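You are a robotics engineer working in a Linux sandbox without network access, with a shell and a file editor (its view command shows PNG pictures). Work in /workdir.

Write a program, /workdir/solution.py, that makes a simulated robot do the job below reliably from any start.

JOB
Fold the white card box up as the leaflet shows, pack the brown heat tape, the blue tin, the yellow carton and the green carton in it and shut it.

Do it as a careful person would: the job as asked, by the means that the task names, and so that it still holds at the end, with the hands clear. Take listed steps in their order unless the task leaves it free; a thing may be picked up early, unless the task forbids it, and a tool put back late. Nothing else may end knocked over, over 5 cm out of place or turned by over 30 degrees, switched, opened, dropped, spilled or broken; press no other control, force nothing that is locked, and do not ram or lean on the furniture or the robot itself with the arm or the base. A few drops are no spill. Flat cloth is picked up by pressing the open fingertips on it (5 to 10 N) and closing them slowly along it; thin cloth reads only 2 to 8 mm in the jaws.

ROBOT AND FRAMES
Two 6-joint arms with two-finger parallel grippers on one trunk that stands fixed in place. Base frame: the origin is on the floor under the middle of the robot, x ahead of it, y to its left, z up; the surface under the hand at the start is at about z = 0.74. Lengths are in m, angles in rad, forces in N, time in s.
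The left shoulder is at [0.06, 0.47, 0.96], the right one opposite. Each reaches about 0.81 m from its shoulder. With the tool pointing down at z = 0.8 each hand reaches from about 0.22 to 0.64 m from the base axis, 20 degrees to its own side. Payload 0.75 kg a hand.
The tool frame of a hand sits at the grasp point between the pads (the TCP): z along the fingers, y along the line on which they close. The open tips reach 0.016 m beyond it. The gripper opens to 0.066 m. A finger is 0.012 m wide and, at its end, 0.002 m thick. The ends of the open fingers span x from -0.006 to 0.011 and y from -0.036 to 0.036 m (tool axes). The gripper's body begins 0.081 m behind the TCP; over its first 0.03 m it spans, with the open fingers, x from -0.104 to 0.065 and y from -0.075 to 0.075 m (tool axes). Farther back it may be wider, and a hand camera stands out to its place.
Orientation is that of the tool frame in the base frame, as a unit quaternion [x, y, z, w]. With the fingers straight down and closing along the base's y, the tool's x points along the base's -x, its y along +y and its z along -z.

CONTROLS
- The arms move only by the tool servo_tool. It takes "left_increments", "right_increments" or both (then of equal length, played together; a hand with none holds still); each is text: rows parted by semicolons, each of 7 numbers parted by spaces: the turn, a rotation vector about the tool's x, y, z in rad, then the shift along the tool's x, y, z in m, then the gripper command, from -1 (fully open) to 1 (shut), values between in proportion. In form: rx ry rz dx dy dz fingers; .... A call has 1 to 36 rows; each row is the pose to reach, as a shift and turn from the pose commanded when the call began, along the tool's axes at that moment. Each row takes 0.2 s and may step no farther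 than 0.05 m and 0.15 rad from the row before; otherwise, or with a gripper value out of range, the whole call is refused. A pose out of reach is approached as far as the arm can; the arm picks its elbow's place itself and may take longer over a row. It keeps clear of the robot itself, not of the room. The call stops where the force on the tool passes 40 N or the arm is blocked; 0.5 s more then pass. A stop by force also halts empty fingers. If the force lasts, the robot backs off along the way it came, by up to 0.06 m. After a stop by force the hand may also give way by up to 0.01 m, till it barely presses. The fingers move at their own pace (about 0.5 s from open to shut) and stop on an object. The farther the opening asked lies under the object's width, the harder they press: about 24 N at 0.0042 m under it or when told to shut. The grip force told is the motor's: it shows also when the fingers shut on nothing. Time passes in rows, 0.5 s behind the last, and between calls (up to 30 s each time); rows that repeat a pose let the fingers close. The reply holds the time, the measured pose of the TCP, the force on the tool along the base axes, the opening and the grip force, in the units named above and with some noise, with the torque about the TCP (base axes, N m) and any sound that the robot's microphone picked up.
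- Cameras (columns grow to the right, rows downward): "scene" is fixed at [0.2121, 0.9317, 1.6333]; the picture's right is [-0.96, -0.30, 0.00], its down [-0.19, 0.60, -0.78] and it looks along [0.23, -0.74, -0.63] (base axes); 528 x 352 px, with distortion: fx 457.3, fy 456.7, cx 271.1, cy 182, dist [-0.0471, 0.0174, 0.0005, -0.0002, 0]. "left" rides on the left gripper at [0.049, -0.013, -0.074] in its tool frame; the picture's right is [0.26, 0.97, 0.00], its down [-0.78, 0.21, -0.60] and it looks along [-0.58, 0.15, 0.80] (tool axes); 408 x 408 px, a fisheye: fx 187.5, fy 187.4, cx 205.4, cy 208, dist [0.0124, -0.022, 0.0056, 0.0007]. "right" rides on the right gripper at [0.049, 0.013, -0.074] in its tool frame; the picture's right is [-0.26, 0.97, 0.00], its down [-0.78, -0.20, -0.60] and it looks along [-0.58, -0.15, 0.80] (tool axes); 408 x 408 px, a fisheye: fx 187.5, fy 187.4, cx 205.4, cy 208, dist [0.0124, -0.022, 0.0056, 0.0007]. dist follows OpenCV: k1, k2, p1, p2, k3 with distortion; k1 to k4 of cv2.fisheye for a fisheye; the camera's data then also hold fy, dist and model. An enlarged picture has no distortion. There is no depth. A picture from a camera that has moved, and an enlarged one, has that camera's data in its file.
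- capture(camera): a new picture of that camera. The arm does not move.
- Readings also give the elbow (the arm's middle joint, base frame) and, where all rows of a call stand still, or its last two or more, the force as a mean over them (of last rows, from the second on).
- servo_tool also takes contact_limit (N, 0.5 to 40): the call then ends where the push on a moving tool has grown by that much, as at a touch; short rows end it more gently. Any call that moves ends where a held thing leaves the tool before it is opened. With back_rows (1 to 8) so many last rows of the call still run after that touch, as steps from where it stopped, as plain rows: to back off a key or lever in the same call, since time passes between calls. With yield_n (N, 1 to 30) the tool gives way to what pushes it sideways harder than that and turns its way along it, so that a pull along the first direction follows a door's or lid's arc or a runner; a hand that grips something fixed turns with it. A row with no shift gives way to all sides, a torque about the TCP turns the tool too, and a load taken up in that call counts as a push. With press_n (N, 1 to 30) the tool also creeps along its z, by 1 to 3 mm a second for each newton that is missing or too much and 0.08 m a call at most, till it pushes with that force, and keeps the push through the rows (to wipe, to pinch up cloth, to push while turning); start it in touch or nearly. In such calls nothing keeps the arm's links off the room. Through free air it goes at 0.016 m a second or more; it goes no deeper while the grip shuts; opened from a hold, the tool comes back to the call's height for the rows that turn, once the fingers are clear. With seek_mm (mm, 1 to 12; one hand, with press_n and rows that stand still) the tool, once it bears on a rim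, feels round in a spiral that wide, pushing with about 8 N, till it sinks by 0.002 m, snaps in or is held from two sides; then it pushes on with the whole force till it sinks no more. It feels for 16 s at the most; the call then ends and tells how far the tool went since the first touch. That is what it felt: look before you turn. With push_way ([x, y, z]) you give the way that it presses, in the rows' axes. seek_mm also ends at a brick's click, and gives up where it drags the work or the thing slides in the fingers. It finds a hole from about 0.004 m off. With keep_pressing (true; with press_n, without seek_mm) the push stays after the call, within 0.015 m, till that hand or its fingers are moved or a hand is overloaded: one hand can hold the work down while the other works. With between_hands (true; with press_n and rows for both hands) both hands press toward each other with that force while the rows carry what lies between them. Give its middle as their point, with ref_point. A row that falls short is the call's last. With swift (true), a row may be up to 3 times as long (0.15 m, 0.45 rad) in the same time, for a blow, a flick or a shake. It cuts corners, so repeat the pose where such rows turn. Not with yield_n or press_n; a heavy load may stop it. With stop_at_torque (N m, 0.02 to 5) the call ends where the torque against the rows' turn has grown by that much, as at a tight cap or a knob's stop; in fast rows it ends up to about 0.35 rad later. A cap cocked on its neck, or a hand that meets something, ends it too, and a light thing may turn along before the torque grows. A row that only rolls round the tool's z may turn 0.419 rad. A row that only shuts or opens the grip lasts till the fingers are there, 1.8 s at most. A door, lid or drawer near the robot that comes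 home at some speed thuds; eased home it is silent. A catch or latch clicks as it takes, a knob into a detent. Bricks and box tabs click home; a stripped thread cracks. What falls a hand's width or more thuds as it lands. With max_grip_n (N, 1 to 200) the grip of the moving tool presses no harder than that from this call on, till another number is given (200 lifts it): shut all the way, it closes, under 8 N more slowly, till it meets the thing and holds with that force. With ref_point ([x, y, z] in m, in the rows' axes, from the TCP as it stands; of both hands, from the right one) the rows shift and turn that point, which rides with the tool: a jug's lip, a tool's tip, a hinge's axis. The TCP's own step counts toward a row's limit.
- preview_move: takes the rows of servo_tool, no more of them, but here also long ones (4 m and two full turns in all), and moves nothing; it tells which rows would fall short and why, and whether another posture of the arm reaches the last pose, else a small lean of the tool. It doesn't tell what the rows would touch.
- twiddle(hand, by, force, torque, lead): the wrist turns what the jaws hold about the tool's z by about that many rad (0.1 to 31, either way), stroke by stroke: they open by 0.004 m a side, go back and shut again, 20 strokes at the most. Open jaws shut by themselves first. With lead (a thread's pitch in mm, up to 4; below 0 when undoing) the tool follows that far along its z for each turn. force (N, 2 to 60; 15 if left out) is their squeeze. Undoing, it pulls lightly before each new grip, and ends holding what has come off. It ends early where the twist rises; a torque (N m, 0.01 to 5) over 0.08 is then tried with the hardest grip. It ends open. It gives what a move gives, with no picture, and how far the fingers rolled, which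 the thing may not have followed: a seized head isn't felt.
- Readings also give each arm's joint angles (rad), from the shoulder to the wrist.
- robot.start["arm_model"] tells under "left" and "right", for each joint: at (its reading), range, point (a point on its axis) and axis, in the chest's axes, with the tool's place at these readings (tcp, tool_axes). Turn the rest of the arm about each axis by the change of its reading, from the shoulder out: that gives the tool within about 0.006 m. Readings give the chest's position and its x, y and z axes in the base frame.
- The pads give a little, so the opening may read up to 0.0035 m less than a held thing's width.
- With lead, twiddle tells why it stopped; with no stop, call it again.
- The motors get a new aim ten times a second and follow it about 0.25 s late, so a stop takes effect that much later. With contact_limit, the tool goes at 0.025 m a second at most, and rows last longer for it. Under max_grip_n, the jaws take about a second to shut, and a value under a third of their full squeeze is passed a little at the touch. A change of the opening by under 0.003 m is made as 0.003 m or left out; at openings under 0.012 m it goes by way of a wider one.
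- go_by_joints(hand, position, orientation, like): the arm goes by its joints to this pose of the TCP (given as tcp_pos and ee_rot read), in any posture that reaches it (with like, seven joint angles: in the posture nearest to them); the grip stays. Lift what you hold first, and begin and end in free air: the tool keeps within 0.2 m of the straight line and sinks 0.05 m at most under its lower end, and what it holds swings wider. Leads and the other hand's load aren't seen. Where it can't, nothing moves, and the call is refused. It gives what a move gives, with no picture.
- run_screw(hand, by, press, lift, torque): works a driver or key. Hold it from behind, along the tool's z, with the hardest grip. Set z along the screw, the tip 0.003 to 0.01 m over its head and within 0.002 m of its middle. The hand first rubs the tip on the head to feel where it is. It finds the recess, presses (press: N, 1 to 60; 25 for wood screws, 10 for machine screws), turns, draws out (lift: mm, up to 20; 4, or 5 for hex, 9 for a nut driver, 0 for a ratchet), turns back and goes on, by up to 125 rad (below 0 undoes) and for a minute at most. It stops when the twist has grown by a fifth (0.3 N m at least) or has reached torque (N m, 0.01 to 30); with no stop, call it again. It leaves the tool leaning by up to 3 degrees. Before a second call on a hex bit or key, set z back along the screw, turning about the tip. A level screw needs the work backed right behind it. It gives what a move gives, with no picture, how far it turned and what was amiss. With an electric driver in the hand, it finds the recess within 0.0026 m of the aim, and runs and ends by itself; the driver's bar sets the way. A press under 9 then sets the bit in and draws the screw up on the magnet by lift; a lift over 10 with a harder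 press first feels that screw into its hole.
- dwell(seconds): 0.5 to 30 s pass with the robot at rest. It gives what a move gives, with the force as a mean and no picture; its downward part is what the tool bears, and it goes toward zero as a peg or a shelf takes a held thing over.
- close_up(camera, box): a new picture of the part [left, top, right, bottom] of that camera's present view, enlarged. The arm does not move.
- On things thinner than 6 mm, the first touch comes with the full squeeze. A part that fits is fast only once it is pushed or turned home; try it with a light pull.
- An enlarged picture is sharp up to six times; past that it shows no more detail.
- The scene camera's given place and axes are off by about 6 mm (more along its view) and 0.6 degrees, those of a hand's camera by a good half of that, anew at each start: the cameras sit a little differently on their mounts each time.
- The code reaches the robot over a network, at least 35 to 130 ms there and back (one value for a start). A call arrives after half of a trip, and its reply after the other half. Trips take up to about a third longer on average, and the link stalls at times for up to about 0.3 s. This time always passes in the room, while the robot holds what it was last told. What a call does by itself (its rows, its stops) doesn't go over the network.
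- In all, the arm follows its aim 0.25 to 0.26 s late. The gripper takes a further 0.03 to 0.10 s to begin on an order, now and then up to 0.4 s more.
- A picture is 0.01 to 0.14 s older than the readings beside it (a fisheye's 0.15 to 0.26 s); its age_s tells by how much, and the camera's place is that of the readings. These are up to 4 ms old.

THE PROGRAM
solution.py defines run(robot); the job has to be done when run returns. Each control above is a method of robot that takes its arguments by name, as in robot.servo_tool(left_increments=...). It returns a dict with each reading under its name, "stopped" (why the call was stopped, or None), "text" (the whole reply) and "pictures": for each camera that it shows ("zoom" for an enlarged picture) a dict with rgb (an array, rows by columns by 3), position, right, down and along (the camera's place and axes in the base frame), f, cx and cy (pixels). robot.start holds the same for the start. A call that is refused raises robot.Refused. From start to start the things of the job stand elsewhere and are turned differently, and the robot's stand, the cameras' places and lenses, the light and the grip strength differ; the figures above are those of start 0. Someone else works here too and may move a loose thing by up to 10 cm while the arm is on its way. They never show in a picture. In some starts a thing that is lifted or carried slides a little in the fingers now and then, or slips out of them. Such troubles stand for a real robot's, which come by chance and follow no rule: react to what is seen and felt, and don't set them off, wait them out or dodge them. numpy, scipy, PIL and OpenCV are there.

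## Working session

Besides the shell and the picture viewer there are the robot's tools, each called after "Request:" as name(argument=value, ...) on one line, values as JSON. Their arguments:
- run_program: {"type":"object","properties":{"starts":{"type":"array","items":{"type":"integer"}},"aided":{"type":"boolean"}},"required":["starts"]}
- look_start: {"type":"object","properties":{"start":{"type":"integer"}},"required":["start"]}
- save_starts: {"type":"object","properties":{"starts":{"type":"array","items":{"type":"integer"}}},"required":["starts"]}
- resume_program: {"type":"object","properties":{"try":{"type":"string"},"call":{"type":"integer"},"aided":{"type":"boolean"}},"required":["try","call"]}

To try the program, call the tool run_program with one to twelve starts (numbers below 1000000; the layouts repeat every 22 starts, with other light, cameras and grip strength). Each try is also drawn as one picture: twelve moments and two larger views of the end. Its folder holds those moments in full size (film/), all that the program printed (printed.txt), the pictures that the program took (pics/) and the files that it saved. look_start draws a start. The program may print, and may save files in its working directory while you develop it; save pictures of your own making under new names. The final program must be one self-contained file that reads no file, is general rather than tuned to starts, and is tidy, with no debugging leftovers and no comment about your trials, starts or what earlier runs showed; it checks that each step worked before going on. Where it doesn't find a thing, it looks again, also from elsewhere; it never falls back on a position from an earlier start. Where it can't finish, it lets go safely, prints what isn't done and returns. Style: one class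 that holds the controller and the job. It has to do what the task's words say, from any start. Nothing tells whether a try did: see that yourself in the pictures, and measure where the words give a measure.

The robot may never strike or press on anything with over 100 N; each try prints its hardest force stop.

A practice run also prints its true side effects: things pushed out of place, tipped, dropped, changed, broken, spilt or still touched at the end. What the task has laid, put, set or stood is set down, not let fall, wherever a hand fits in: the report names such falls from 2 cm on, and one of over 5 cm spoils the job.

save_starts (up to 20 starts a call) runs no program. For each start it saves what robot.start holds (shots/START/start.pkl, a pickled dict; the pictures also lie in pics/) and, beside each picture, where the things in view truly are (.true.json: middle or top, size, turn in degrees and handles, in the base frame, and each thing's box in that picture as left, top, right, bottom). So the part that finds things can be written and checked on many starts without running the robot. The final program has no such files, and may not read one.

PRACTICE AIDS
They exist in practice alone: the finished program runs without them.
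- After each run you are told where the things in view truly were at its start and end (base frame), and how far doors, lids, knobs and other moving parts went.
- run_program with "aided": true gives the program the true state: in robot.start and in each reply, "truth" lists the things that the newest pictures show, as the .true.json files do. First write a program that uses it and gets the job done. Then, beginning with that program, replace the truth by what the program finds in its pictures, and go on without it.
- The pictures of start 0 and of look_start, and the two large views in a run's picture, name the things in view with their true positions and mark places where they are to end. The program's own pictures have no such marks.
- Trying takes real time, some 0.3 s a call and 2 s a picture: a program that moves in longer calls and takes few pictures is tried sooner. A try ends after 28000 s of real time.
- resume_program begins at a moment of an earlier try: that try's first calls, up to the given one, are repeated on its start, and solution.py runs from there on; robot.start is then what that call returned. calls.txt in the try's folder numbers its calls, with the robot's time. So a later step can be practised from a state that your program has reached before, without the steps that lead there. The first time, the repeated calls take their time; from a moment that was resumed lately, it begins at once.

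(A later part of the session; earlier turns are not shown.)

```bash
cd /workdir && cat src/b_ctrl.py
```

```text
# ---------------------------------------------------------------- what is estimated from pictures

def make_state():
    """Slots of the estimated state, and the spread of each before anything is seen."""
    spreads = {'box': [0.5, 0.5, 0.2 * MM, 0.1 * DEG, 0.1 * DEG, 3], 'folds': [0.3 * DEG] * len(PANELS.names),
               'jitter': [0.3 * MM] * 3 + [0.08 * DEG] * 3}
    for hand in HANDS:
        spreads[hand] = [0.8 * DEG] * 3 + [1.8 * DEG] * 3 + [4 * MM] * 3 + [0.2 * DEG] * 3 + [2 * MM] * 2
        spreads[hand + ' mount'] = [3.5 * MM] * 3 + [0.35 * DEG] * 3
    ends = np.cumsum([len(s) for s in spreads.values()])
    slots = {name: np.arange(end - len(s), end) for (name, s), end in zip(spreads.items(), ends)}
    return slots, np.concatenate(list(spreads.values()))


SLOT, SPREAD = make_state()


def nudged(T, by):
    return pose(turn(by[3:]) @ T[:3, :3], T[:3, 3] + by[:3])


class Trouble(Exception):
    """Something that the job cannot get past."""


class Setback(Trouble):
    """Something after which the step can be tried again."""


class BoxPacker:
    def __init__(self, robot):
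        self.robot = robot
        start = robot.start
        chest = pose(Rotation.from_matrix(np.array(start['chest axes']).T).as_matrix(), start['chest position'])
        self.arm = {h: make_arm(start['arm_model'][h], chest) for h in HANDS}
        self.x, self.cov = np.zeros(len(SPREAD)), np.diag(SPREAD ** 2)
        self.q, self.opening, self.aim, self.plan, self.asked = {}, {}, {}, {}, {}
        self.sense, self.rested, self.trim, self.push = {}, {}, {}, {}
        self.white, self.items, self.heard = {}, make_items(), ''
        self.place, self.carrying, self.free_x = None, False, 0.56
        self.take(start)
        self.mount = {}
        for h in HANDS:
            self.start_from_rest(h)
            self.mount[h] = inv(self.aim[h]) @ make_view(start['pictures'][h]).told

    # ------------------------------------------------------------ kinematics with the estimated errors

    def take(self, reply):
        """Keep a reply; the joint angles are refined with the steadier reading of the tool."""
        self.reply = self.listen(reply)
        for h in HANDS:
            told = pose(Rotation.from_quat(reply[h + '_ee_rot']).as_matrix(), reply[h + '_tcp_pos'])
            self.q[h] = self.joints_near(h, told, np.array(reply[h + '_joint angles'])[JOINTS])
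            self.opening[h] = max(reply[h + '_grip_width'], 0)

    def listen(self, reply):
        self.heard += ' '.join(re.findall(r'heard:(.*)', reply.get('text', '')))
        return reply

    def joints_near(self, hand, told, q):
        T, J, _ = forward(self.arm[hand], q)
        weight = np.array([1 / (0.2 * MM)] * 3 + [1 / (0.06 * DEG)] * 3) ** 2
        return q + np.linalg.solve(J.T @ (J * weight[:, None]) + np.eye(6) / (0.06 * DEG) ** 2, J.T @ (weight * gap(T, told)))

    def true_tool(self, hand, q, x=None):
        errors = (self.x if x is None else x)[SLOT[hand]]
        T, J, points = forward(self.arm[hand], q + errors[:6])
        T[:3, 3] += errors[6:9] + errors[12] * unit(points[2] - points[1]) + errors[13] * unit(points[4] - points[2])
        return about(np.array([0.35, 0, TABLE_Z]), errors[9:12], 1) @ T, J

    def tool(self, hand):
        return self.true_tool(hand, self.q[hand])[0]

    def solve(self, hand, target, q):
        """Joint angles near q that truly put the tool there, or None."""
        low, high = self.arm[hand].limits.T + np.array([[0.025], [-0.025]])
        low[2] = 0.3
        for _ in range(30):
            T, J = self.true_tool(hand, q)
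            miss = gap(T, target)
            if np.abs(miss).max() < 3e-5:
                return q
            step = J.T @ np.linalg.solve(J @ J.T + 1e-5 * np.eye(6), miss)
            q = np.clip(q + step / max(1, np.abs(step).max() / 0.3), low, high)
        return q if np.abs(miss).max() < 1e-3 else None

    # ------------------------------------------------------------ moving

    def route(self, hand, stops, speed, q=None):
        """Rows (joint angles, opening, push) through stops of (pose, opening, push); None if one is out of reach."""
        q = self.plan[hand] if q is None else q
        last, rows = (self.true_tool(hand, q)[0], self.asked[hand], self.push[hand]), []
        for stop in stops:
            g = gap(last[0], stop[0])
            n = int(np.ceil(max(np.linalg.norm(g[:3]) / (0.2 * speed), np.linalg.norm(g[3:]) / min(0.12, 1.2 * speed), 1e-3)))
            for t in np.arange(1, n + 1) / n:
                q = self.solve(hand, blend(last[0], stop[0], t), q)
                if q is None:
                    return None
                rows.append((q, (1 - t) * last[1] + t * stop[1], (1 - t) * last[2] + t * stop[2]))
            last = stop
        return rows

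    def move(self, speed=0.06, hold=0, grip=200, braced=False, **stops):
        """Lead each named hand through its stops: a pose, or (pose, opening), or (pose, opening, push in N).

        With braced, the other hand, which holds the box down, leans against the sideways part of the push."""
        routes = {}
        for h, path in stops.items():
            full, opening = [], self.asked[h]
            for stop in path if isinstance(path, list) else [path]:
                stop = stop if isinstance(stop, tuple) else (stop,)
                opening = stop[1] if len(stop) > 1 and stop[1] is not None else opening
                full.append((stop[0], opening, np.asarray(stop[2], float) if len(stop) > 2 else np.zeros(3)))
            routes[h] = self.route(h, full, speed)
            if routes[h] is None:
                raise Setback(f'the {h} hand cannot reach a place')
        if braced:
            other = OTHER[h]
            routes[other] = [(self.plan[other], self.asked[other], np.r_[-0.6 * push[:2], self.push[other][2]])
                             for _, _, push in routes[h]]
        self.play(routes, hold, max_grip_n=grip)

    def play(self, routes, hold=0, **options):
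        count = max(len(rows) for rows in routes.values())
        aims = {}
        for h, rows in routes.items():
            aims[h] = []
            for q, opening, push in rows + rows[-1:] * (count - len(rows)):
                bend = forward(self.arm[h], q)[1][:3].T @ push / STIFFNESS
                travel = q + bend / 4 - self.rested[h]
                moving = np.abs(travel) > 0.06 * DEG
                self.sense[h] = np.where(moving, np.sign(travel), self.sense[h])
                self.rested[h] = self.rested[h] + moving * travel
                lead = servo_lag(self.arm[h], q, self.sense[h]) + bend + self.trim[h]
                aims[h].append((forward(self.arm[h], q + lead)[0], opening))
            self.plan[h], self.asked[h], self.push[h] = rows[-1]
        steps, last = [], {h: self.aim[h] for h in aims}
        for k in range(count):
            sizes = [np.linalg.norm(gap(last[h], aims[h][k][0]).reshape(2, 3), axis=1) / (0.048, 0.145) for h in aims]
            n = max(1, int(np.ceil(np.max(sizes))))
            steps += [{h: (blend(last[h], aims[h][k][0], (i + 1) / n), aims[h][k][1]) for h in aims} for i in range(n)]
            last = {h: aims[h][k][0] for h in aims}
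        steps += steps[-1:] * hold
        while steps:
            text, part = {}, steps[:36]
            for h in part[0]:
                rows = [(inv(self.aim[h]) @ step[h][0], 1 - 2 * np.clip(step[h][1] / JAW_MAX, 0, 1)) for step in part]
                text[h + '_increments'] = '; '.join(' '.join('%.6f' % v for v in (*rotvec(D), *D[:3, 3], grip)) for D, grip in rows)
                self.aim[h] = part[-1][h][0]
            self.take(self.robot.servo_tool(**text, **options))
            self.after_call(aims)
            why, steps = self.reply['stopped'], steps[36:]
            if why and 'left the tool' in why and not self.carrying:
                idle = {h: (self.aim[h], self.asked[h]) for h in HANDS}
                steps = [{**idle, **step} for step in part[int(re.search(r'row (\d+)', why)[1]) - 1:] + steps]
                self.aim = {h: forward(self.arm[h], self.q[h])[0] for h in HANDS}
                steps.insert(0, {h: (blend(self.aim[h], T, 0.5), opening) for h, (T, opening) in steps[0].items()})
            elif why or 'short' in self.reply['text']:
                for h in HANDS:
                    self.start_from_rest(h)
                raise Setback(why or 'a move fell short')

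    def start_from_rest(self, hand):
        self.aim[hand] = forward(self.arm[hand], self.q[hand])[0]
        self.plan[hand], self.rested[hand], self.asked[hand] = self.q[hand], self.q[hand], self.opening[hand]
        self.sense[hand], self.trim[hand], self.push[hand] = np.zeros(6), np.zeros(6), np.zeros(3)

    def after_call(self, aims):
        pass

    def joints_for(self, hand, target):
        """The joint angles for a pose with the elbow up and the wrist bent the usual way, or None."""
        wrist = apply(target, -0.2 * Z) - self.arm[hand].point[1]
        waist = self.arm[hand].at[0] + np.sign(self.arm[hand].axis[0, 2]) * wrap(
            np.arctan2(wrist[1], wrist[0]) - np.arctan2(*(self.arm[hand].point[4] - self.arm[hand].point[1])[1::-1]))
        for swing, roll in ((0, 0), (0, 2), (0, -2), (1.3, 0), (-1.3, 0), (1.3, -2), (-1.3, 2), (2.3, -2), (-2.3, 2)):
            q = self.solve(hand, target, np.array([waist, 0.5, 1.4, swing, 1.0, roll]))
            if q is not None and q[4] > 0:
                return q
        return None

    def travel(self, hand, stops, hold=0):
        """Swing a hand through free air by its joints, through stops of (pose, opening)."""
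        q, opening, rows = self.plan[hand], self.asked[hand], []
        for target, width in stops:
            end = self.joints_for(hand, target)
            if end is None:
                raise Setback(f'the {hand} hand cannot reach a place')
            shifted = np.linalg.norm(gap(self.true_tool(hand, q)[0], target)[:3])
            n = int(np.ceil(max(shifted / 0.04, np.abs(end - q).max() / 0.12, 1e-3)))
            rows += [(q + t * (end - q), opening + t * (width - opening), np.zeros(3)) for t in np.arange(1, n + 1) / n]
            q, opening = end, width
        self.play({hand: rows}, hold, max_grip_n=200)

    def miss(self, hand):
        """Shift from where the fingertips are planned to be to where they are."""
        return apply(self.tool(hand), TIP) - apply(self.true_tool(hand, self.plan[hand])[0], TIP)

    def settle(self, *hands, within=0.8 * MM, tries=2, **options):
        """In free air: learn what the joints still lack of the plan, and make it up."""
        for _ in range(tries):
            off = [h for h in hands if np.linalg.norm(self.miss(h)) > within]
            if not off:
                return
            for h in off:
                lack = self.plan[h] - self.q[h]
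                sense = np.where(np.abs(lack) > 0.06 * DEG, np.sign(lack), self.sense[h])
                self.trim[h] += np.clip(lack, -DEG, DEG)
                self.sense[h] = sense
            self.play({h: [(self.plan[h], self.asked[h], self.push[h])] for h in off}, hold=1, **options)

    def jaws(self, hold=1, **openings):
        self.play({h: [(self.plan[h], opening, self.push[h])] for h, opening in openings.items()}, hold)

    # ------------------------------------------------------------ seeing

    def box(self, x=None):
        b = (self.x if x is None else x)[SLOT['box']]
        return pose(turn(Z * b[5]) @ turn((b[3], b[4], 0)), (b[0], b[1], TABLE_Z + CARD / 2 + b[2]))

    def frames(self):
        return panel_frames(self.box(), self.x[SLOT['folds']])

    def fold(self, name):
        """A crease's angle in degrees."""
        return self.x[SLOT['folds'][PANELS.index[name]]] / DEG

    def loosen(self, slots, spread):
        self.cov[slots, slots] += np.square(spread)

    def forget(self, slots, value, spread):
        slots = np.atleast_1d(slots)
        self.cov[slots, :] = self.cov[:, slots] = 0
        self.x[slots], self.cov[slots, slots] = value, np.square(spread)

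    def expect(self, name, angle, spread):
        self.forget(SLOT['folds'][PANELS.index[name]], angle * DEG, spread * DEG)

    def camera(self, view, x=None):
        x = self.x if x is None else x
        mount = nudged(self.mount[view.hand], x[SLOT[view.hand + ' mount']])
        return nudged(self.true_tool(view.hand, view.q, x)[0], x[SLOT['jitter']]) @ mount

    def slopes(self, function, slots):
        """How a pose that depends on the state shifts and turns with these slots."""
        T, slopes = function(self.x), np.zeros((6, len(self.x)))
        for i in slots:
            x = self.x.copy()
            x[i] += 1e-5
            slopes[:, i] = gap(T, function(x)) / 1e-5
        return slopes

    def picture(self, hand):
        return self.prepare(hand, self.listen(self.robot.capture(camera=hand))['pictures'][hand])

    def prepare(self, hand, picture):
        self.forget(SLOT['jitter'], 0, SPREAD[SLOT['jitter']])
        view = make_view(picture)
        view.hand, view.q = hand, self.joints_near(hand, view.told @ inv(self.mount[hand]), self.q[hand])
        logs = cv2.GaussianBlur(np.log(view.rgb.astype(np.float32) + 6), (0, 0), 0.8)
        view.tint = logs[..., :2] - logs[..., 1:]
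        view.card = cv2.GaussianBlur(np.log(view.rgb[..., 2].astype(np.float32) + 15), (0, 0), 0.7)
        view.mask = self.hand_mask(view, self.camera(view))
        view.free = (view.mask == 0) & shows(view, np.indices(view.mask.shape)[::-1].transpose(1, 2, 0))
        return view

    def refine(self, measure, rounds):
        """Fold a picture into the state. measure(cov) gives offsets in pixels, their slopes and their weights."""
        prior, information, cov = self.x.copy(), np.linalg.inv(self.cov), self.cov
        for k in range(rounds):
            offsets, J, weights, reach = measure(cov, k)
            step = np.zeros(len(prior))
            for _ in range(4):
                scale = np.maximum(reach / 4, 0.5)
                w = weights / (1 + ((offsets - J @ step) / scale) ** 2) / (1.5 * scale) ** 2
                H = information + J.T @ (J * w[:, None])
                step = np.linalg.solve(H, J.T @ (w * offsets) + information @ (prior - self.x))
            self.x = self.x + step
            cov = 0.3 * cov + 0.7 * np.linalg.inv(H)
        self.cov = np.linalg.inv(H)
        return offsets - J @ step, weights

    def fit_fingers(self, hand, view):
        """Find where the hand's camera sits from the outline of its own fingertips."""
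        slots = SLOT[hand + ' mount']
        points, directions = finger_rims(self.opening[hand])
        dark = cv2.GaussianBlur(-view.rgb.mean(2).astype(np.float32), (0, 0), 0.8)

        def measure(cov, k):
            mount = nudged(self.mount[hand], self.x[slots])
            pixels, G = project_with_slope(view, mount, points)
            t = np.einsum('nij,nj->ni', G, directions)
            normals = t[:, ::-1] * (1, -1) / np.linalg.norm(t, axis=1)[:, None]
            reach = np.full(len(points), (36, 24, 16, 10, 6, 4, 3)[k])
            offsets, depth = find_falls(dark, pixels, normals, reach, 12)
            g = np.einsum('ni,nij->nj', normals, G)
            J = np.zeros((len(points), len(self.x)))
            J[:, slots] = np.c_[-g, np.cross(g, points - mount[:3, 3])]
            return offsets, J, (depth > 0) * 1.0, reach

        rest, used = self.refine(measure, 7)
        return np.mean((np.abs(rest) < 1) & (used > 0))

    def hand_mask(self, view, camera):
        """Where the fingers and the other dark parts of the robot cover the picture."""
        mask = cv2.morphologyEx((view.rgb.max(2) < 60).astype(np.uint8), cv2.MORPH_OPEN, np.ones((9, 9)))
        for hand in HANDS:
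            tool = self.true_tool(hand, view.q if hand == view.hand else self.q[hand])[0]
            for side in (1, -1):
                rings = apply(tool, finger_corners(side, self.opening[hand])).reshape(4, 4, 3)
                for a, b in zip(rings, rings[1:]):
                    for t in np.linspace(0, 0.75, 4):
                        corners = np.r_[a + t * (b - a), a + (t + 0.25) * (b - a)]
                        if apply(inv(camera), corners)[:, 2].min() > 0:
                            pixels = np.clip(project(view, camera, corners), -2000, 2000).astype(np.int32)
                            cv2.fillConvexPoly(mask, cv2.convexHull(pixels), 1)
        return cv2.dilate(mask, np.ones((7, 7))).astype(np.float32)

    def rim_pixels(self, view, camera, frames, only=None):
        """The outlines that the picture should show, each with its normal and that normal's slope in space."""
        points, along, outward, panel, faint = seen_rims(frames, camera[:3, 3], only)
        pixels, G = project_with_slope(view, camera, points)
        t = np.einsum('nij,nj->ni', G, along)
        normals = unit(t[:, ::-1] * (1, -1))
        normals *= np.sign((normals * np.einsum('nij,nj->ni', G, outward)).sum(1))[:, None]
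        keep = shows(view, pixels)
        if keep.any():
            keep &= sample(view.mask, pixels) == 0
        weight = np.minimum(1, np.linalg.norm(t, axis=1) * 4 * MM / 3) * np.where(faint, 0.4, 1)
        rims = dict(points=points, pixels=pixels, normals=normals, panel=panel, faint=faint, weight=weight,
                    slope=np.einsum('ni,nij->nj', normals, G))
        return SimpleNamespace(**{name: values[keep] for name, values in rims.items()})

    def search_box(self, view):
        """The pose on the table where the box's outline fits the picture best."""
        camera, cell, half = self.camera(view), 3 * MM, 105
        centre = np.r_[camera[:2, 3], TABLE_Z]
        grid, pixels, free = plan_view(view, camera, centre, 150, cell)
        slope = np.stack(np.gradient(sample(view.card, pixels))[::-1], -1) * free[..., None]
        slope = cv2.GaussianBlur(slope / (np.linalg.norm(slope, axis=-1, keepdims=True) + 0.04), (0, 0), 1.4)
        found = []
        for yaw in np.arange(-70, 60, 2) * DEG:
            box = pose(turn(Z * yaw), centre + CARD / 2 * Z)
            points, _, outward, _, faint = seen_rims(panel_frames(box, self.x[SLOT['folds']]), camera[:3, 3])
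            flat, beyond = (cast(p[~faint], camera[:3, 3], TABLE_Z) for p in (points, points + MM * outward))
            cells = np.clip(np.round((flat - centre[:2]) / cell).astype(int) + half, 0, 2 * half)
            kernel = np.zeros((2 * half + 1, 2 * half + 1, 2))
            np.add.at(kernel, (cells[:, 1], cells[:, 0]), unit(flat - beyond))
            score, where = best_match(slope, kernel)
            found.append((score, pose(box[:3, :3], grid[where] + CARD / 2 * Z)))
        return max(found, key=lambda f: f[0])[1]

    def fit_box(self, view, only=None, guess=None, rounds=8):
        """Fit the box's outlines to a picture, starting from a guessed pose; gives the share of them that was found."""
        own = np.r_[SLOT[view.hand], SLOT[view.hand + ' mount'], SLOT['jitter']]
        eye_slopes = self.slopes(lambda x: self.camera(view, x), own)
        box_slopes = self.slopes(self.box, SLOT['box'])
        first_camera = self.camera(view)

        def measure(cov, k):
            camera, frames = self.camera(view), self.frames()
            rims = view.rims = self.rim_pixels(view, camera, frames, only)
            if not len(rims.points):
                return np.zeros(0), np.zeros((0, len(self.x))), np.zeros(0), np.zeros(0)
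            g = rims.slope
            J = np.c_[-g, np.cross(g, rims.points - camera[:3, 3])] @ eye_slopes
            J -= np.c_[-g, np.cross(g, rims.points - frames[0, :3, 3])] @ box_slopes
            hinges = np.einsum('nij,nj->ni', frames[:, :3, :3], PANELS.axis)
            pivots = np.einsum('nij,nj->ni', frames[:, :3, :3], PANELS.pivot) + frames[:, :3, 3]
            levers = np.cross(hinges, rims.points[:, None] - pivots)
            J[:, SLOT['folds']] = (levers * g[:, None]).sum(2) * PANELS.moved_by[rims.panel]
            if guess is not None and k < 3:
                aimed = project(view, first_camera, apply(guess @ inv(frames[0]), rims.points))
                return ((aimed - rims.pixels) * rims.normals).sum(1), J, rims.weight * 10, np.full(len(J), 600)
            reach = np.clip(2.5 * np.sqrt(((J @ cov) * J).sum(1)), 2, 25)
            if guess is not None:
                reach = np.maximum(reach, 14 * 0.7 ** (k - 3))
            offsets, depth = find_falls(view.card, rims.pixels, rims.normals, reach, 0.08, rims.faint)
            found = rims.pixels + rims.normals * offsets[:, None]
            return offsets, J, rims.weight * ((depth > 0) & shows(view, found) & (sample(view.mask, found) == 0)), reach

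        rest, used = self.refine(measure, rounds + 4 * (guess is not None))
        view.hit = (np.abs(rest) < 1) & (used > 0)
        return view.hit @ view.rims.weight / (view.rims.weight.sum() + 3)

    def scan_folds(self, view, creases, shapes, within, reach):
        """Take for some creases those of the given angles at which the picture best shows the panels that hang on them."""
        slots, camera, folds = SLOT['folds'][creases], self.camera(view), self.x[SLOT['folds']].copy()
        moved = PANELS.moved_by[:, creases[0]] > 0
        white = np.clip(1.5 - np.abs(view.tint - self.white[view.hand]).max(2) / 0.12, -1, 1)
        white *= view.free * (1 - silhouette(view, camera, self.frames(), ~moved))
        odd = (shapes - self.x[slots]) / np.sqrt(self.cov[slots, slots])
        likely = (np.abs(odd) < within).all(1)
        shapes, scores = shapes[likely], -2 * np.log1p(odd[likely] ** 2).sum(1)
        for k, folds[creases] in enumerate(shapes):
            frames = panel_frames(self.box(), folds)
            rims = self.rim_pixels(view, camera, frames, moved)
            scores[k] += 0.01 * (white * silhouette(view, camera, frames, moved)).sum()
            if len(rims.points):
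                offsets, depth = find_falls(view.card, rims.pixels, rims.normals, reach, 0.06, rims.faint)
                scores[k] += rims.weight @ (np.minimum(depth / 0.2, 1) * np.exp(-(offsets / (0.6 * reach)) ** 2) - 0.3)
        self.forget(slots, shapes[scores.argmax()], 2.5 * DEG)

    def look(self, hand, slid=3 * MM):
        """Take a picture and learn from it where the box is now, and the angles that are in doubt."""
        view = self.picture(hand)
        self.loosen(SLOT['box'][[0, 1, 5]], slid * np.array([1, 1, 8]))
        before, doubtful = (self.x.copy(), self.cov.copy()), self.doubtful()
        if slid > 30 * MM:
            guess = self.search_box(view)
            self.x[SLOT['box'][[0, 1, 5]]] = *guess[:2, 3], rotvec(guess)[2]
            self.fit_box(view, PANELS.moved_by @ doubtful == 0, guess)
        rough = self.x.copy(), self.cov.copy()
        if doubtful.any():
            self.fit_box(view, PANELS.moved_by @ doubtful == 0)
            if doubtful[PANELS.index['front']]:
                self.scan_folds(view, [PANELS.index[name] for name in FRONT], FRONT_SHAPES, 2.5, 5)
            for i in np.flatnonzero(self.doubtful()):
                self.scan_folds(view, [i], np.arange(-60, 130, 1.5)[:, None] * DEG, 6, 2.5)
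            angles, (self.x, self.cov) = self.x[SLOT['folds'][doubtful]], rough
            self.forget(SLOT['folds'][doubtful], angles, 2.5 * DEG)
        if self.fit_box(view) < 0.45:
            self.x, self.cov = before
            raise Setback('the box is not where it was')
        return view

    def doubtful(self):
        return np.diag(self.cov)[SLOT['folds']] > (3.5 * DEG) ** 2

    def learn_white(self, view):
        """The tint that the card has in this camera."""
        u, v = np.meshgrid(np.linspace(-0.07, 0.07, 15), np.linspace(-0.22, 0.05, 28))
        pixels = project(view, self.camera(view), apply(self.box(), np.c_[u.ravel(), v.ravel(), 0 * u.ravel()]))
        self.white[view.hand] = np.median(sample(view.tint, pixels)[shows(view, pixels) & (sample(view.mask, pixels) == 0)], 0)

    def see_item(self, view, item, centre, span):
        """The pose of a thing that lies level with this point and near it, and how well its colour fills its outline."""
        camera = self.camera(view)
        colour = np.clip(item.colour(*(view.tint - self.white[view.hand]).transpose(2, 0, 1)) / 0.05, -1, 1).astype(np.float32)
        place, top = shift(centre), centre[2] + ITEM_HEIGHT
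        for cell, span, turns in ((3 * MM, span, np.arange(0, 180, 15)), (MM, 12 * MM, np.arange(-90, 90, 6)),
                                  (0.6 * MM, 3 * MM, np.arange(-6, 7, 1.5))):
            half = int(0.06 / cell)
            grid, pixels, free = plan_view(view, camera, np.r_[place[:2, 3], top], int(span / cell) + half, cell)
            image, found = np.where(free, sample(colour, pixels), -0.7 if cell > 2 * MM else 0), []
            for angle in [0] if item.round else turns * DEG:
                turned = place @ pose(turn(Z * angle))
                corners = np.r_[item_corners(item, turned), item_corners(item, turned, ITEM_HEIGHT)]
                cells = (cast(corners, camera[:3, 3], top) - place[:2, 3]) / cell + half
                inside = np.zeros((2 * half + 1,) * 2, np.uint8)
                cv2.fillConvexPoly(inside, cv2.convexHull(np.round(16 * cells).astype(np.int32)), 1, shift=4)
                around = cv2.dilate(inside, np.ones((2 * int(7 * MM / cell) + 1,) * 2)) - inside
                if item.hole:
                    cv2.circle(inside, (half, half), int(item.hole / 2 / cell), 0, -1)
                kernel = inside / inside.sum() - around / around.sum()
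                score, where = best_match(image, kernel)
                found.append((score, pose(turned[:3, :3], grid[where] - ITEM_HEIGHT * Z), kernel))
            _, place, kernel = max(found, key=lambda f: f[0])
        return place, best_match(np.maximum(image, 0), kernel)[0]
```

```bash
cd /workdir && sed -n 1,420p src/c_job.py
```

```text
    # ------------------------------------------------------------ getting about

    def planned(self, hand):
        return self.true_tool(hand, self.plan[hand])[0]

    def at(self, tip, R):
        """Tool pose with the middle of the fingertips at a point; both given in the box's frame."""
        return self.box() @ pose(R, np.asarray(tip, float) - R @ TIP)

    def leaning(self, hand, lean):
        """Tool axes for a hand that leans to its own side, with its camera on that side."""
        return axes((0, -SIDE[hand] * np.sin(lean * DEG), -np.cos(lean * DEG)), SIDE[hand] * Y)

    def reach(self, hand, target, opening, hold=0):
        """Go through free air to a pose, by way of a height that clears the box."""
        top = max(apply(frame, np.c_[o, 0 * o[:, 0]])[:, 2].max() for frame, o in zip(self.frames(), PANELS.outline))
        start, end = (self.lifted(hand, T, max(top + 0.03, TABLE_Z + 0.07) - apply(T, TIP)[2]) for T in (self.planned(hand), target))
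        self.travel(hand, [(start, self.asked[hand]), (end, opening), (target, opening)], hold)

    def lifted(self, hand, tool, by):
        """A tool pose raised by so much, and drawn towards the shoulder where it would else be out of reach."""
        tool = shift(max(by, 0) * Z) @ tool
        arm = apply(tool, -0.2 * Z) - self.arm[hand].point[1]
        return shift(-max(np.linalg.norm(arm) - WRIST_REACH, 0) * 1.1 * unit(arm * (1, 1, 0))) @ tool

    def let_go(self, hand):
        """Take the push and the squeeze off a hand and lift it."""
        opening = max(self.opening[hand] + 5 * MM * (self.reply[hand + '_grip_force'] > 3), self.asked[hand])
        start = self.planned(hand)
        eased = [(start, opening, self.push[hand] * t) for t in (0.6, 0.3, 0)]
        self.move(speed=0.1, **{hand: eased + [self.lifted(hand, start, 50 * MM)]})

    def stand_by(self, hand):
        spot = pose(self.leaning(hand, 0), (0.38, 0.04 + SIDE[hand] * 0.37, TABLE_Z + 0.15))
        if self.push[hand].any():
            self.let_go(hand)
        if np.abs(gap(self.planned(hand), spot)).max() > 0.03:
            self.reach(hand, spot, self.asked[hand])

    def overlook(self, hand, ahead=0.0):
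        """Bring a hand's camera high over the table, turned forward by this angle."""
        self.stand_by(OTHER[hand])
        R = turn(-Y * ahead * DEG) @ turn(-X * SIDE[hand] * 12 * DEG) @ axes(-Z, -X)
        self.reach(hand, pose(R, (0.41 + 0.003 * ahead, 0.04 + SIDE[hand] * 0.07, TABLE_Z + 0.22)), JAW_MAX, hold=3)

    def hold_down(self, hand, u, v, lean, opening, force):
        """Press the box to the table with the open fingertips, unless the hand does so already."""
        if self.push[hand].any():
            return
        R = self.leaning(hand, lean)
        height = CARD / 2 - ((finger_corners(1, opening)[:4] - TIP) @ R[2]).min()
        self.reach(hand, self.at((u, v, height + 60 * MM), R), opening, hold=2)
        self.look(hand)
        on = self.at((u, v, height), R)
        self.move(speed=0.08, **{hand: shift(5 * MM * Z) @ on})
        self.move(speed=0.02, hold=1, **{hand: [on, (on, opening, -force * Z)]})

    # ------------------------------------------------------------ trying till it has worked

    def until(self, what, done, step, creases=(), tries=4):
        """Repeat a step, which is told the number of the attempt, till it is seen to have worked."""
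        for attempt in range(tries):
            if done():
                return
            try:
                step(attempt)
            except Setback as setback:
                print(f'{what}: {setback}')
                self.recover(creases)
        if not done():
            raise Trouble(f'{what} did not work')

    def withdraw(self):
        self.carrying = False
        for hand in HANDS:
            if apply(self.tool(hand), TIP)[2] < TABLE_Z + 0.13:
                self.let_go(hand)
        for hand in HANDS:
            self.stand_by(hand)

    def recover(self, creases):
        """Take the hands away, see anew how the box lies, and put it back in its place."""
        self.withdraw()
        for name in creases:
            self.expect(name, self.fold(name), 25)
        self.find_box()
        if self.place is not None:
            self.slide_box(self.place, 15 * MM)

    def find_box(self):
        for hand, ahead in (('left', 0), ('right', 0), ('left', 15), ('right', -15)):
            try:
                self.overlook(hand, ahead)
                self.look(hand, 0.1)
                return self.stand_by(hand)
            except Setback:
                continue
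        raise Trouble('the box cannot be found')

    def calibrate(self, hand):
        """Learn a hand's errors from pictures of the flat blank and of its own fingertips."""
        side = SIDE[hand]
        self.overlook(hand)
        self.learn_white(self.look(hand, 0.1))
        centre = np.array([0.35, 0.03 + side * 0.06, TABLE_Z + 0.095])
        for yaw, tilt, offset in ((0, (0, 0), (0, 0, 0)), (0.6, (-0.5, 0.4), (-0.03, 0, -0.02)), (-1.5, (-0.5, -0.1), (0.07, -0.05, -0.02))):
            R = turn((side * tilt[0], tilt[1], 0)) @ turn(Z * side * yaw) @ axes(-Z, -X)
            self.travel(hand, [(pose(R, centre + np.multiply(offset, (1, side, 1))), JAW_MAX)], hold=3)
            if yaw == 0:
                self.fit_fingers(hand, make_view(self.robot.close_up(camera=hand, box=[110, 110, 310, 310])['pictures']['zoom']))
            self.look(hand, 0)

    def get_bearings(self):
        for hand in HANDS:
            for attempt in range(4):
                known = self.x.copy(), self.cov.copy()
                try:
                    self.calibrate(hand)
                    break
                except Setback:
                    self.x, self.cov = known
            else:
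                raise Trouble('the blank cannot be found')
        try:
            self.overlook('left')
            self.look('left', 0)
        except Setback:
            self.find_box()

    # ------------------------------------------------------------ sliding the box

    def slide_box(self, place, within=8 * MM):
        """Slide the box under the fingertips of both hands to a working place."""
        spots = {'left': (-0.02, 0.03, CARD / 2), 'right': (0.045, -0.2, CARD / 2)}

        def there():
            off = gap(self.box(), place)
            return np.linalg.norm(off[:2]) < within and abs(off[5]) < 7 * within

        def touch(hand, box, up=0.0, force=0.0, way=0):
            R = self.leaning(hand, 14)
            return pose(R, apply(box, spots[hand]) + (up + MM) * Z - R @ TIP), 4 * MM, force * (0.35 * way - Z)

        def drag(attempt):
            for hand in HANDS:
                self.reach(hand, *touch(hand, self.box(), 60 * MM)[:2], hold=2)
            self.look('left')
            start, force = self.box(), 6 + attempt
            self.move(speed=0.08, **{h: touch(h, start, 5 * MM) for h in HANDS})
            self.move(speed=0.02, hold=1, **{h: [touch(h, start), touch(h, start, 0, force)] for h in HANDS})
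            steps = 1 + int(max(np.linalg.norm(gap(touch(h, start)[0], touch(h, place)[0])) for h in HANDS) / (8 * MM))
            beyond = about(apply(place, -0.085 * Y), Z, np.clip(0.4 * gap(start, place)[5], -4 * DEG, 4 * DEG)) @ place
            path = [blend(start, beyond, t) for t in np.linspace(0, 1, steps + 1)[1:]]
            ways = {h: unit(apply(beyond, spots[h]) - apply(start, spots[h]) + 1e-6) for h in HANDS}
            self.move(speed=0.1, hold=2, **{h: [touch(h, box, 0, force, ways[h]) for box in path] for h in HANDS})
            self.note('dragged', 'left'); self.note('dragged', 'right')
            self.x[SLOT['box'][[0, 1, 5]]] = *place[:2, 3], rotvec(place)[2]
            self.move(speed=0.12, hold=3, **{h: [touch(h, beyond, 0, force * t) for t in np.linspace(1, -0.2, 7)]
                                             + [(touch(h, place, 110 * MM)[0], JAW_MAX)] for h in HANDS})
            self.look('left', 10 * MM)

        self.place = None
        self.until('sliding the box', there, drag, tries=6)
        self.place = place
        for hand in HANDS:
            self.stand_by(hand)

    # ------------------------------------------------------------ working at a crease

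    def crease(self, name, along=0.0, towards=Y, lean=0.0):
        """A frame on a crease of the blank as it lies on the table: x leads out over the flat panel, z is up.

        The hand's camera is to be on the side of the box's direction `towards`, and the hand leans that way."""
        i = PANELS.index[name]
        way = PANELS.way[i]
        frame = self.box() @ pose(np.c_[way, np.cross(Z, way), Z], PANELS.pivot[i])
        facing = np.sign(frame[:3, 1] @ self.box()[:3, :3] @ towards)
        return SimpleNamespace(frame=frame @ shift(facing * along * Y), outer=facing, inner=-facing,
                               upright=axes((0, -facing * np.sin(lean * DEG), -np.cos(lean * DEG)), facing * Y))

    def footed(self, crease, roll, opening, finger, out, height):
        """Tool pose rolled over the crease, with one fingertip this far out from it and this high."""
        R = turn(-Y * roll * DEG) @ crease.upright
        place = out * X - R @ (TIP + finger * opening / 2 * Y)
        place[2] = height - (finger_corners(finger, opening)[:4] @ R[2]).min()
        return crease.frame @ pose(R, place)

    def lever_up(self, hand, name, width, start, high, **how):
        """One stroke: a finger pins the card inside the crease, the other grips the panel's rim and rolls it up."""
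        inset, low, squeeze, press = 9 * MM, -3.3, 16, -16 * Z

        def rim(roll, angle):
            corner = turn(-Y * angle * DEG) @ (width, 0, -CARD / 2) - (-inset, 0, CARD / 2)
            across, _, up = turn(Y * roll * DEG) @ corner
            return across - 0.095 * max(up, 0), up

        def stroke(roll):
            angles = np.arange(roll, roll + 90)
            opening = rim(roll, angles[np.argmin([abs(rim(roll, a)[1] - rim(low, start)[1]) for a in angles])])[0]
            return self.footed(crease, roll, opening - MM, crease.inner, -inset, CARD / 2), opening - 8 * MM, press

        crease, opening, wide = self.crease(name, **how), rim(low, start)[0], width + inset + 8 * MM
        outside = opening - inset
        above = self.footed(crease, -7, opening, crease.outer, outside + 4 * MM, 25 * MM)
        if np.linalg.norm(gap(self.planned(hand), above)[:3]) > 30 * MM:
            self.reach(hand, above, opening, hold=2)
            self.look(hand)
            crease = self.crease(name, **how)
        self.move(speed=0.06, **{hand: [(self.footed(crease, -7, opening, crease.outer, outside + 4 * MM, h * MM), opening) for h in (22, 12)]})
        self.move(speed=0.02, hold=1, **{hand: [
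            self.footed(crease, -7, opening, crease.outer, outside + 4 * MM, -CARD / 2),
            self.footed(crease, -6, opening, crease.outer, outside - MM, -CARD / 2),
            (self.footed(crease, low, opening, crease.inner, -inset - MM, CARD / 2), opening, press)]})
        self.play({hand: [(self.plan[hand], opening - 8 * MM, press)]}, hold=3, max_grip_n=squeeze)
        self.note('squeezed', hand, opening)
        self.move(speed=0.07, grip=squeeze, **{hand: [stroke(roll) for roll in np.linspace(0, high, 8)]})
        self.note('top', hand, stroke(high)[1] + 8 * MM)
        self.play({hand: [(self.plan[hand], self.opening[hand] + 2 * MM, press * t) for t in (1, 0.6, 0.3, 0)]})
        self.move(speed=0.1, hold=2, **{hand: [
            (self.footed(crease, high - 5, wide, crease.inner, -inset - 2 * MM, 4 * MM), wide),
            self.footed(crease, 0, wide, crease.inner, -inset - 2 * MM, 25 * MM)]})

    def lift_rim(self, hand, names, width, high, **how):
        """Lever a flat panel (the last of these creases) till its rim stays far enough off the table to be caught."""
        def slope():
            return sum(self.fold(name) for name in names)

        def stroke(attempt):
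            self.lever_up(hand, names[0], width, max(slope(), 0), high, **how)
            self.expect(names[-1], 10, 7)
            self.look(hand)

        self.until(f'lifting the {names[-1]} panel', lambda: slope() > 8, stroke, names[-1:], tries=10)

    def swing(self, hand, name, links, shapes, rest, torque, opening, hold, dwell=0, **how):
        """Carry a raised rim round with the pad of the outer finger, through these angles of its creases and back."""
        roll, depth = -10, 8 * MM

        def stop(angles, back=0.0, effort=1.0):
            headings = np.cumsum(angles) * DEG
            ways = np.c_[np.cos(headings), 0 * headings, np.sin(headings)]
            normal = np.cross(ways[-1], Y)
            rim = links @ ways - normal * CARD / 2
            slant = max(headings[-1], (84.4 + roll) * DEG)
            dip = min(depth, (rim[2] + CARD / 2 - 0.5 * MM) / np.sin(slant))
            out, _, height = rim - dip * np.array([np.cos(slant), 0, np.sin(slant)])
            bent = np.clip((angles[0] - shapes[0][0]) / (shapes[-1][0] - shapes[0][0]), 0, 1)
            force = normal * torque * np.sqrt(bent) / (np.sum(links) - depth) - ways[-1] * np.interp(headings[-1] / DEG, (35, 70), (3, 0))
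            return self.footed(crease, roll, opening, crease.outer, out + back, height), opening, effort * crease.frame[:3, :3] @ force

        crease = self.crease(name, **how)
        self.reach(hand, shift(30 * MM * Z) @ stop(shapes[0], 6 * MM, 0)[0], opening)
        self.hold_down(OTHER[hand], **hold)
        crease = self.crease(name, **how)
        self.move(speed=0.08, **{hand: stop(shapes[0], 6 * MM, 0)})
        self.move(speed=0.04, hold=2, braced=True, **{hand: [stop(shapes[0], 0, 0)] + [stop(angles) for angles in shapes]})
        if dwell:
            self.settle(hand, within=1.5 * MM)
            self.take(self.robot.dwell(seconds=dwell))
            self.trim[hand] *= 0
        self.note('swung', hand); self.peek(hand, 'over')
        clear = stop(rest, 9 * MM, 0)[0]
        back = [stop(angles, 0, 0.3) for angles in np.linspace(shapes[-1], rest, 5)]
        self.move(speed=0.06, hold=2, braced=True, **{hand: back + [clear, shift(30 * MM * Z) @ clear]})

    def fold_over(self, hand, name, width, angle, least, lever, **how):
        """Fold a panel that lies on the table so far over that it springs back no farther than to the least angle."""
        def step(attempt):
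            self.lift_rim(hand, [name], width, **lever)
            shapes = np.linspace(self.fold(name), min(angle + 4 * attempt, 177), 13)[:, None]
            self.swing(hand, name, np.array([width]), shapes, [least], **how)
            self.expect(name, least + 4, 7)
            for ear, parent in zip(PANELS.names, PANELS.parent):
                if parent == PANELS.index[name]:
                    self.expect(ear, -17, 8)
            self.look(hand)

        self.until(f'folding the {name} panel', lambda: self.fold(name) > least, step, [name])
        self.stand_by(OTHER[hand])

    def fold_sides(self):
        for name, u, lever_lean, lean in (('side-', 15 * MM, 5, 14), ('side+', -15 * MM, 14, 22)):
            self.fold_over('left', name, 37 * MM, 149, 86.5, dict(high=33, along=0.04, lean=lever_lean),
                           hold=dict(u=u, v=-0.045, lean=36, opening=0.05, force=17),
                           torque=0.17, opening=0.05, dwell=5, along=0.045, lean=lean)

    def crease_lid(self):
        """Crease the wings square and the flap less than square: its spring is what holds the lid shut."""
        for name, u, lean in (('wing-', 0.01, 8), ('wing+', 0, 18)):
            self.fold_over('right', name, 29.3 * MM, 168, 86, dict(high=36, towards=-Y, along=0.025, lean=8),
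                           hold=dict(u=u, v=-0.12, lean=30, opening=0.06, force=20),
                           torque=0.19, opening=0.035, dwell=0.5, towards=-Y, along=0.025, lean=lean)
        self.fold_over('right', 'flap', 29.3 * MM, 130, 60, dict(high=36, towards=-X),
                       hold=dict(u=0, v=-0.095, lean=28, opening=0.03, force=20), torque=0.13, opening=0.028, towards=-X)

    # ------------------------------------------------------------ pushing at a panel that stands free

    def frames_with(self, **angles):
        folds = self.x[SLOT['folds']].copy()
        for name, angle in angles.items():
            folds[PANELS.index[name]] = angle * DEG
        return dict(zip(PANELS.names, panel_frames(self.box(), folds)))

    def against(self, frame, name, point, R, opening=0.0, finger=0):
        """Tool pose with a fingertip (0: both) at a point of a panel, backed off till it just touches the outer face."""
        tool = pose(R, apply(frame, (*point, 0)) - R @ (TIP + finger * opening / 2 * Y))
        points = apply(inv(frame) @ tool, finger_points(opening, (finger,) if finger else (1, -1)))
        depth = points[covers(PANELS.index[name], points, MM), 2].max() + CARD / 2
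        return shift(-depth * frame[:3, 2]) @ tool

    def fold_ear(self, hand, name, angle):
        i, lean, opening, rest = PANELS.index[name], 18, 28 * MM, 90
        side = np.sign(PANELS.pivot[i, 0])
        finger = side * np.sign(self.leaning(hand, lean)[0, 1])

        def stop(a, back=0.0, force=0.0, up=0.0):
            frame = self.frames_with(**{name: a})[name]
            point = (side * (SIDE_U + np.interp(a, (0, 90), (8, 15)) * MM), PANELS.way[i, 1] * (EAR_V + 34 * MM))
            R = self.box()[:3, :3] @ turn(Y * side * np.interp(a, (0, 120), (5, 0)) * DEG) @ self.leaning(hand, lean)
            place = self.against(frame, name, point, R, opening, finger)
            return shift(frame[:3, :3] @ (side * up, 0, -back)) @ place, opening, force * frame[:3, 2]

        self.hold_down(OTHER[hand], 0, -SIDE[hand] * 0.092, lean=26, opening=0.06, force=14)
        self.reach(hand, stop(self.fold(name), 11 * MM, up=40 * MM)[0], opening, hold=2)
        self.expect(name, self.fold(name), 5)
        self.look(hand, MM)
        start = self.fold(name)
        self.move(speed=0.06, hold=8, **{hand: [stop(start, 11 * MM, up=35 * MM), stop(start, 10 * MM)]
                                         + [stop(a, 0, 1.2) for a in np.linspace(start, angle, 14)]})
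        self.peek(hand, 'over')
        self.move(speed=0.07, hold=2, **{hand: [stop(a) for a in np.linspace(angle, rest, 5)]
                                         + [stop(rest, 14 * MM), stop(rest, 14 * MM, up=40 * MM)]})
        self.expect(name, 84, 7)
        self.expect(PANELS.names[PANELS.parent[i]], self.fold(PANELS.names[PANELS.parent[i]]) - 2, 3)
        self.look(hand, MM)

    def square_side(self, name, lean, angle):
        """Nudge a side that has sagged outward back to upright."""
        R = self.box()[:3, :3] @ self.leaning('left', lean)
        point = (np.sign(PANELS.pivot[PANELS.index[name], 0]) * (SIDE_U + 26 * MM), 0.04)

        def stop(a, back=0.0, force=0.0):
            frame = self.frames_with(**{name: a})[name]
            return shift(-back * frame[:3, 2]) @ self.against(frame, name, point, R), 0, force * frame[:3, 2]

        self.hold_down('right', 0, -0.092, lean=26, opening=0.06, force=14)
        start = self.fold(name)
        first = stop(start, 10 * MM)[0]
        self.reach('left', shift(25 * MM * Z) @ first, 0)
        self.move(speed=0.04, hold=10, left=[first] + [stop(a, 0, 2) for a in np.linspace(start, angle, 4)])
        self.move(speed=0.05, hold=2, left=[first, (shift(35 * MM * Z) @ first, 30 * MM)])
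        self.expect(name, 89, 4)
        self.look('left', MM)

    def fold_ears(self):
        for hand, end in (('right', 'back'), ('left', 'front')):
            for h in HANDS:
                self.stand_by(h)
            for name in (end + ' ear+', end + ' ear-'):
                self.until(f'folding the {name}', lambda: self.fold(name) > 72,
                           lambda attempt: self.fold_ear(hand, name, 160 + 4 * attempt), [name])
        for name, lean in (('side-', 10), ('side+', 18)):
            self.until(f'squaring the {name} panel', lambda: self.fold(name) > 86.5,
                       lambda attempt: self.square_side(name, lean, 95 + 4 * attempt), [name])
        self.stand_by('right')

    # ------------------------------------------------------------ the front wall

    def front_shape(self):
        return np.array([self.fold(name) for name in FRONT])

    def raise_front(self, attempt):
        self.lift_rim('left', FRONT[1:], 41.8 * MM, 36, towards=-X)
        rest = (45, 3, 23)
        self.swing('left', 'front', np.array([38.1, 6.7, 35.1]) * MM, np.linspace(self.front_shape(), (89, 11, 38), 14), rest,
                   torque=0.16, opening=0.04, hold=FRONT_HOLD, towards=-X)
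        for name, angle, spread in zip(FRONT, rest, (7, 3, 6)):
            self.expect(name, angle, spread)
        self.look('left', MM)

    def astride(self, shape, lean, opening=None, back=0.0, force=0.0, reach=27 * MM):
        """The left hand over the front wall: one fingertip on the inner wall, the other this far off the outer one."""
        crease = self.crease('front', towards=-X)
        frames = self.frames_with(**dict(zip(FRONT, shape)))
        R = crease.frame[:3, :3] @ turn(Y * lean * DEG) @ crease.upright
        inner, front = frames['inner'], frames['front']
        place = shift(-back * inner[:3, 2]) @ self.against(inner, 'inner', (0, 0.1164 + reach), R, 0, crease.inner)
        across = crease.outer * R[:, 1]
        if opening is None:
            opening = (apply(inv(front) @ place, TIP)[2] + CARD / 2) / -(across @ front[:3, 2])
        return shift(across * opening / 2) @ place, opening, force * inner[:3, 2]

    def roll_front(self, attempt):
        """Roll the front wall over the ears between the jaws, and work it till its tabs click into their slots.

        The tabs land on the floor short of the slots: leaning the squeezed jaws outward lifts them across."""
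        def pinch(shape, lean, squeeze=4):
            place, opening, _ = self.astride(shape, lean, reach=29 * MM)
            return place, opening - squeeze * MM

        def leaned(lean, width, squeeze):
            crease = self.crease('front', towards=-X)
            R = crease.frame[:3, :3] @ turn(Y * lean * DEG) @ crease.upright
            return pose(R, outer - R @ (TIP + crease.outer * width / 2 * Y)), width - squeeze

        self.hold_down('right', **FRONT_HOLD)
        start = self.front_shape()
        upright, over = np.maximum(start, (87, 14, 30)), np.maximum(start, (88, 78, 36))
        if start[1:].sum() < 60:
            first = self.astride(start, 28, 0.048, 10 * MM)
            path = [self.astride(a, 28, 0.048, 0, 2) for a in np.linspace(start, upright, 6)]
        else:
            first = self.astride(start, 42, None, 6 * MM)
            path = [self.astride(a, lean, None, 6 * MM) for a, lean in zip(np.linspace(start, upright, 6), np.linspace(42, 28, 6))]
            first = first[0], first[1] + 16 * MM
        self.reach('left', shift(20 * MM * Z) @ first[0], first[1])
        self.move(speed=0.08, left=first)
        self.move(speed=0.05, hold=3, braced=True, left=path)
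        self.move(speed=0.05, hold=1, braced=True, left=[self.astride(a, 28, 0.048, 0, 4) for a in np.linspace(upright, over, 6)])
```

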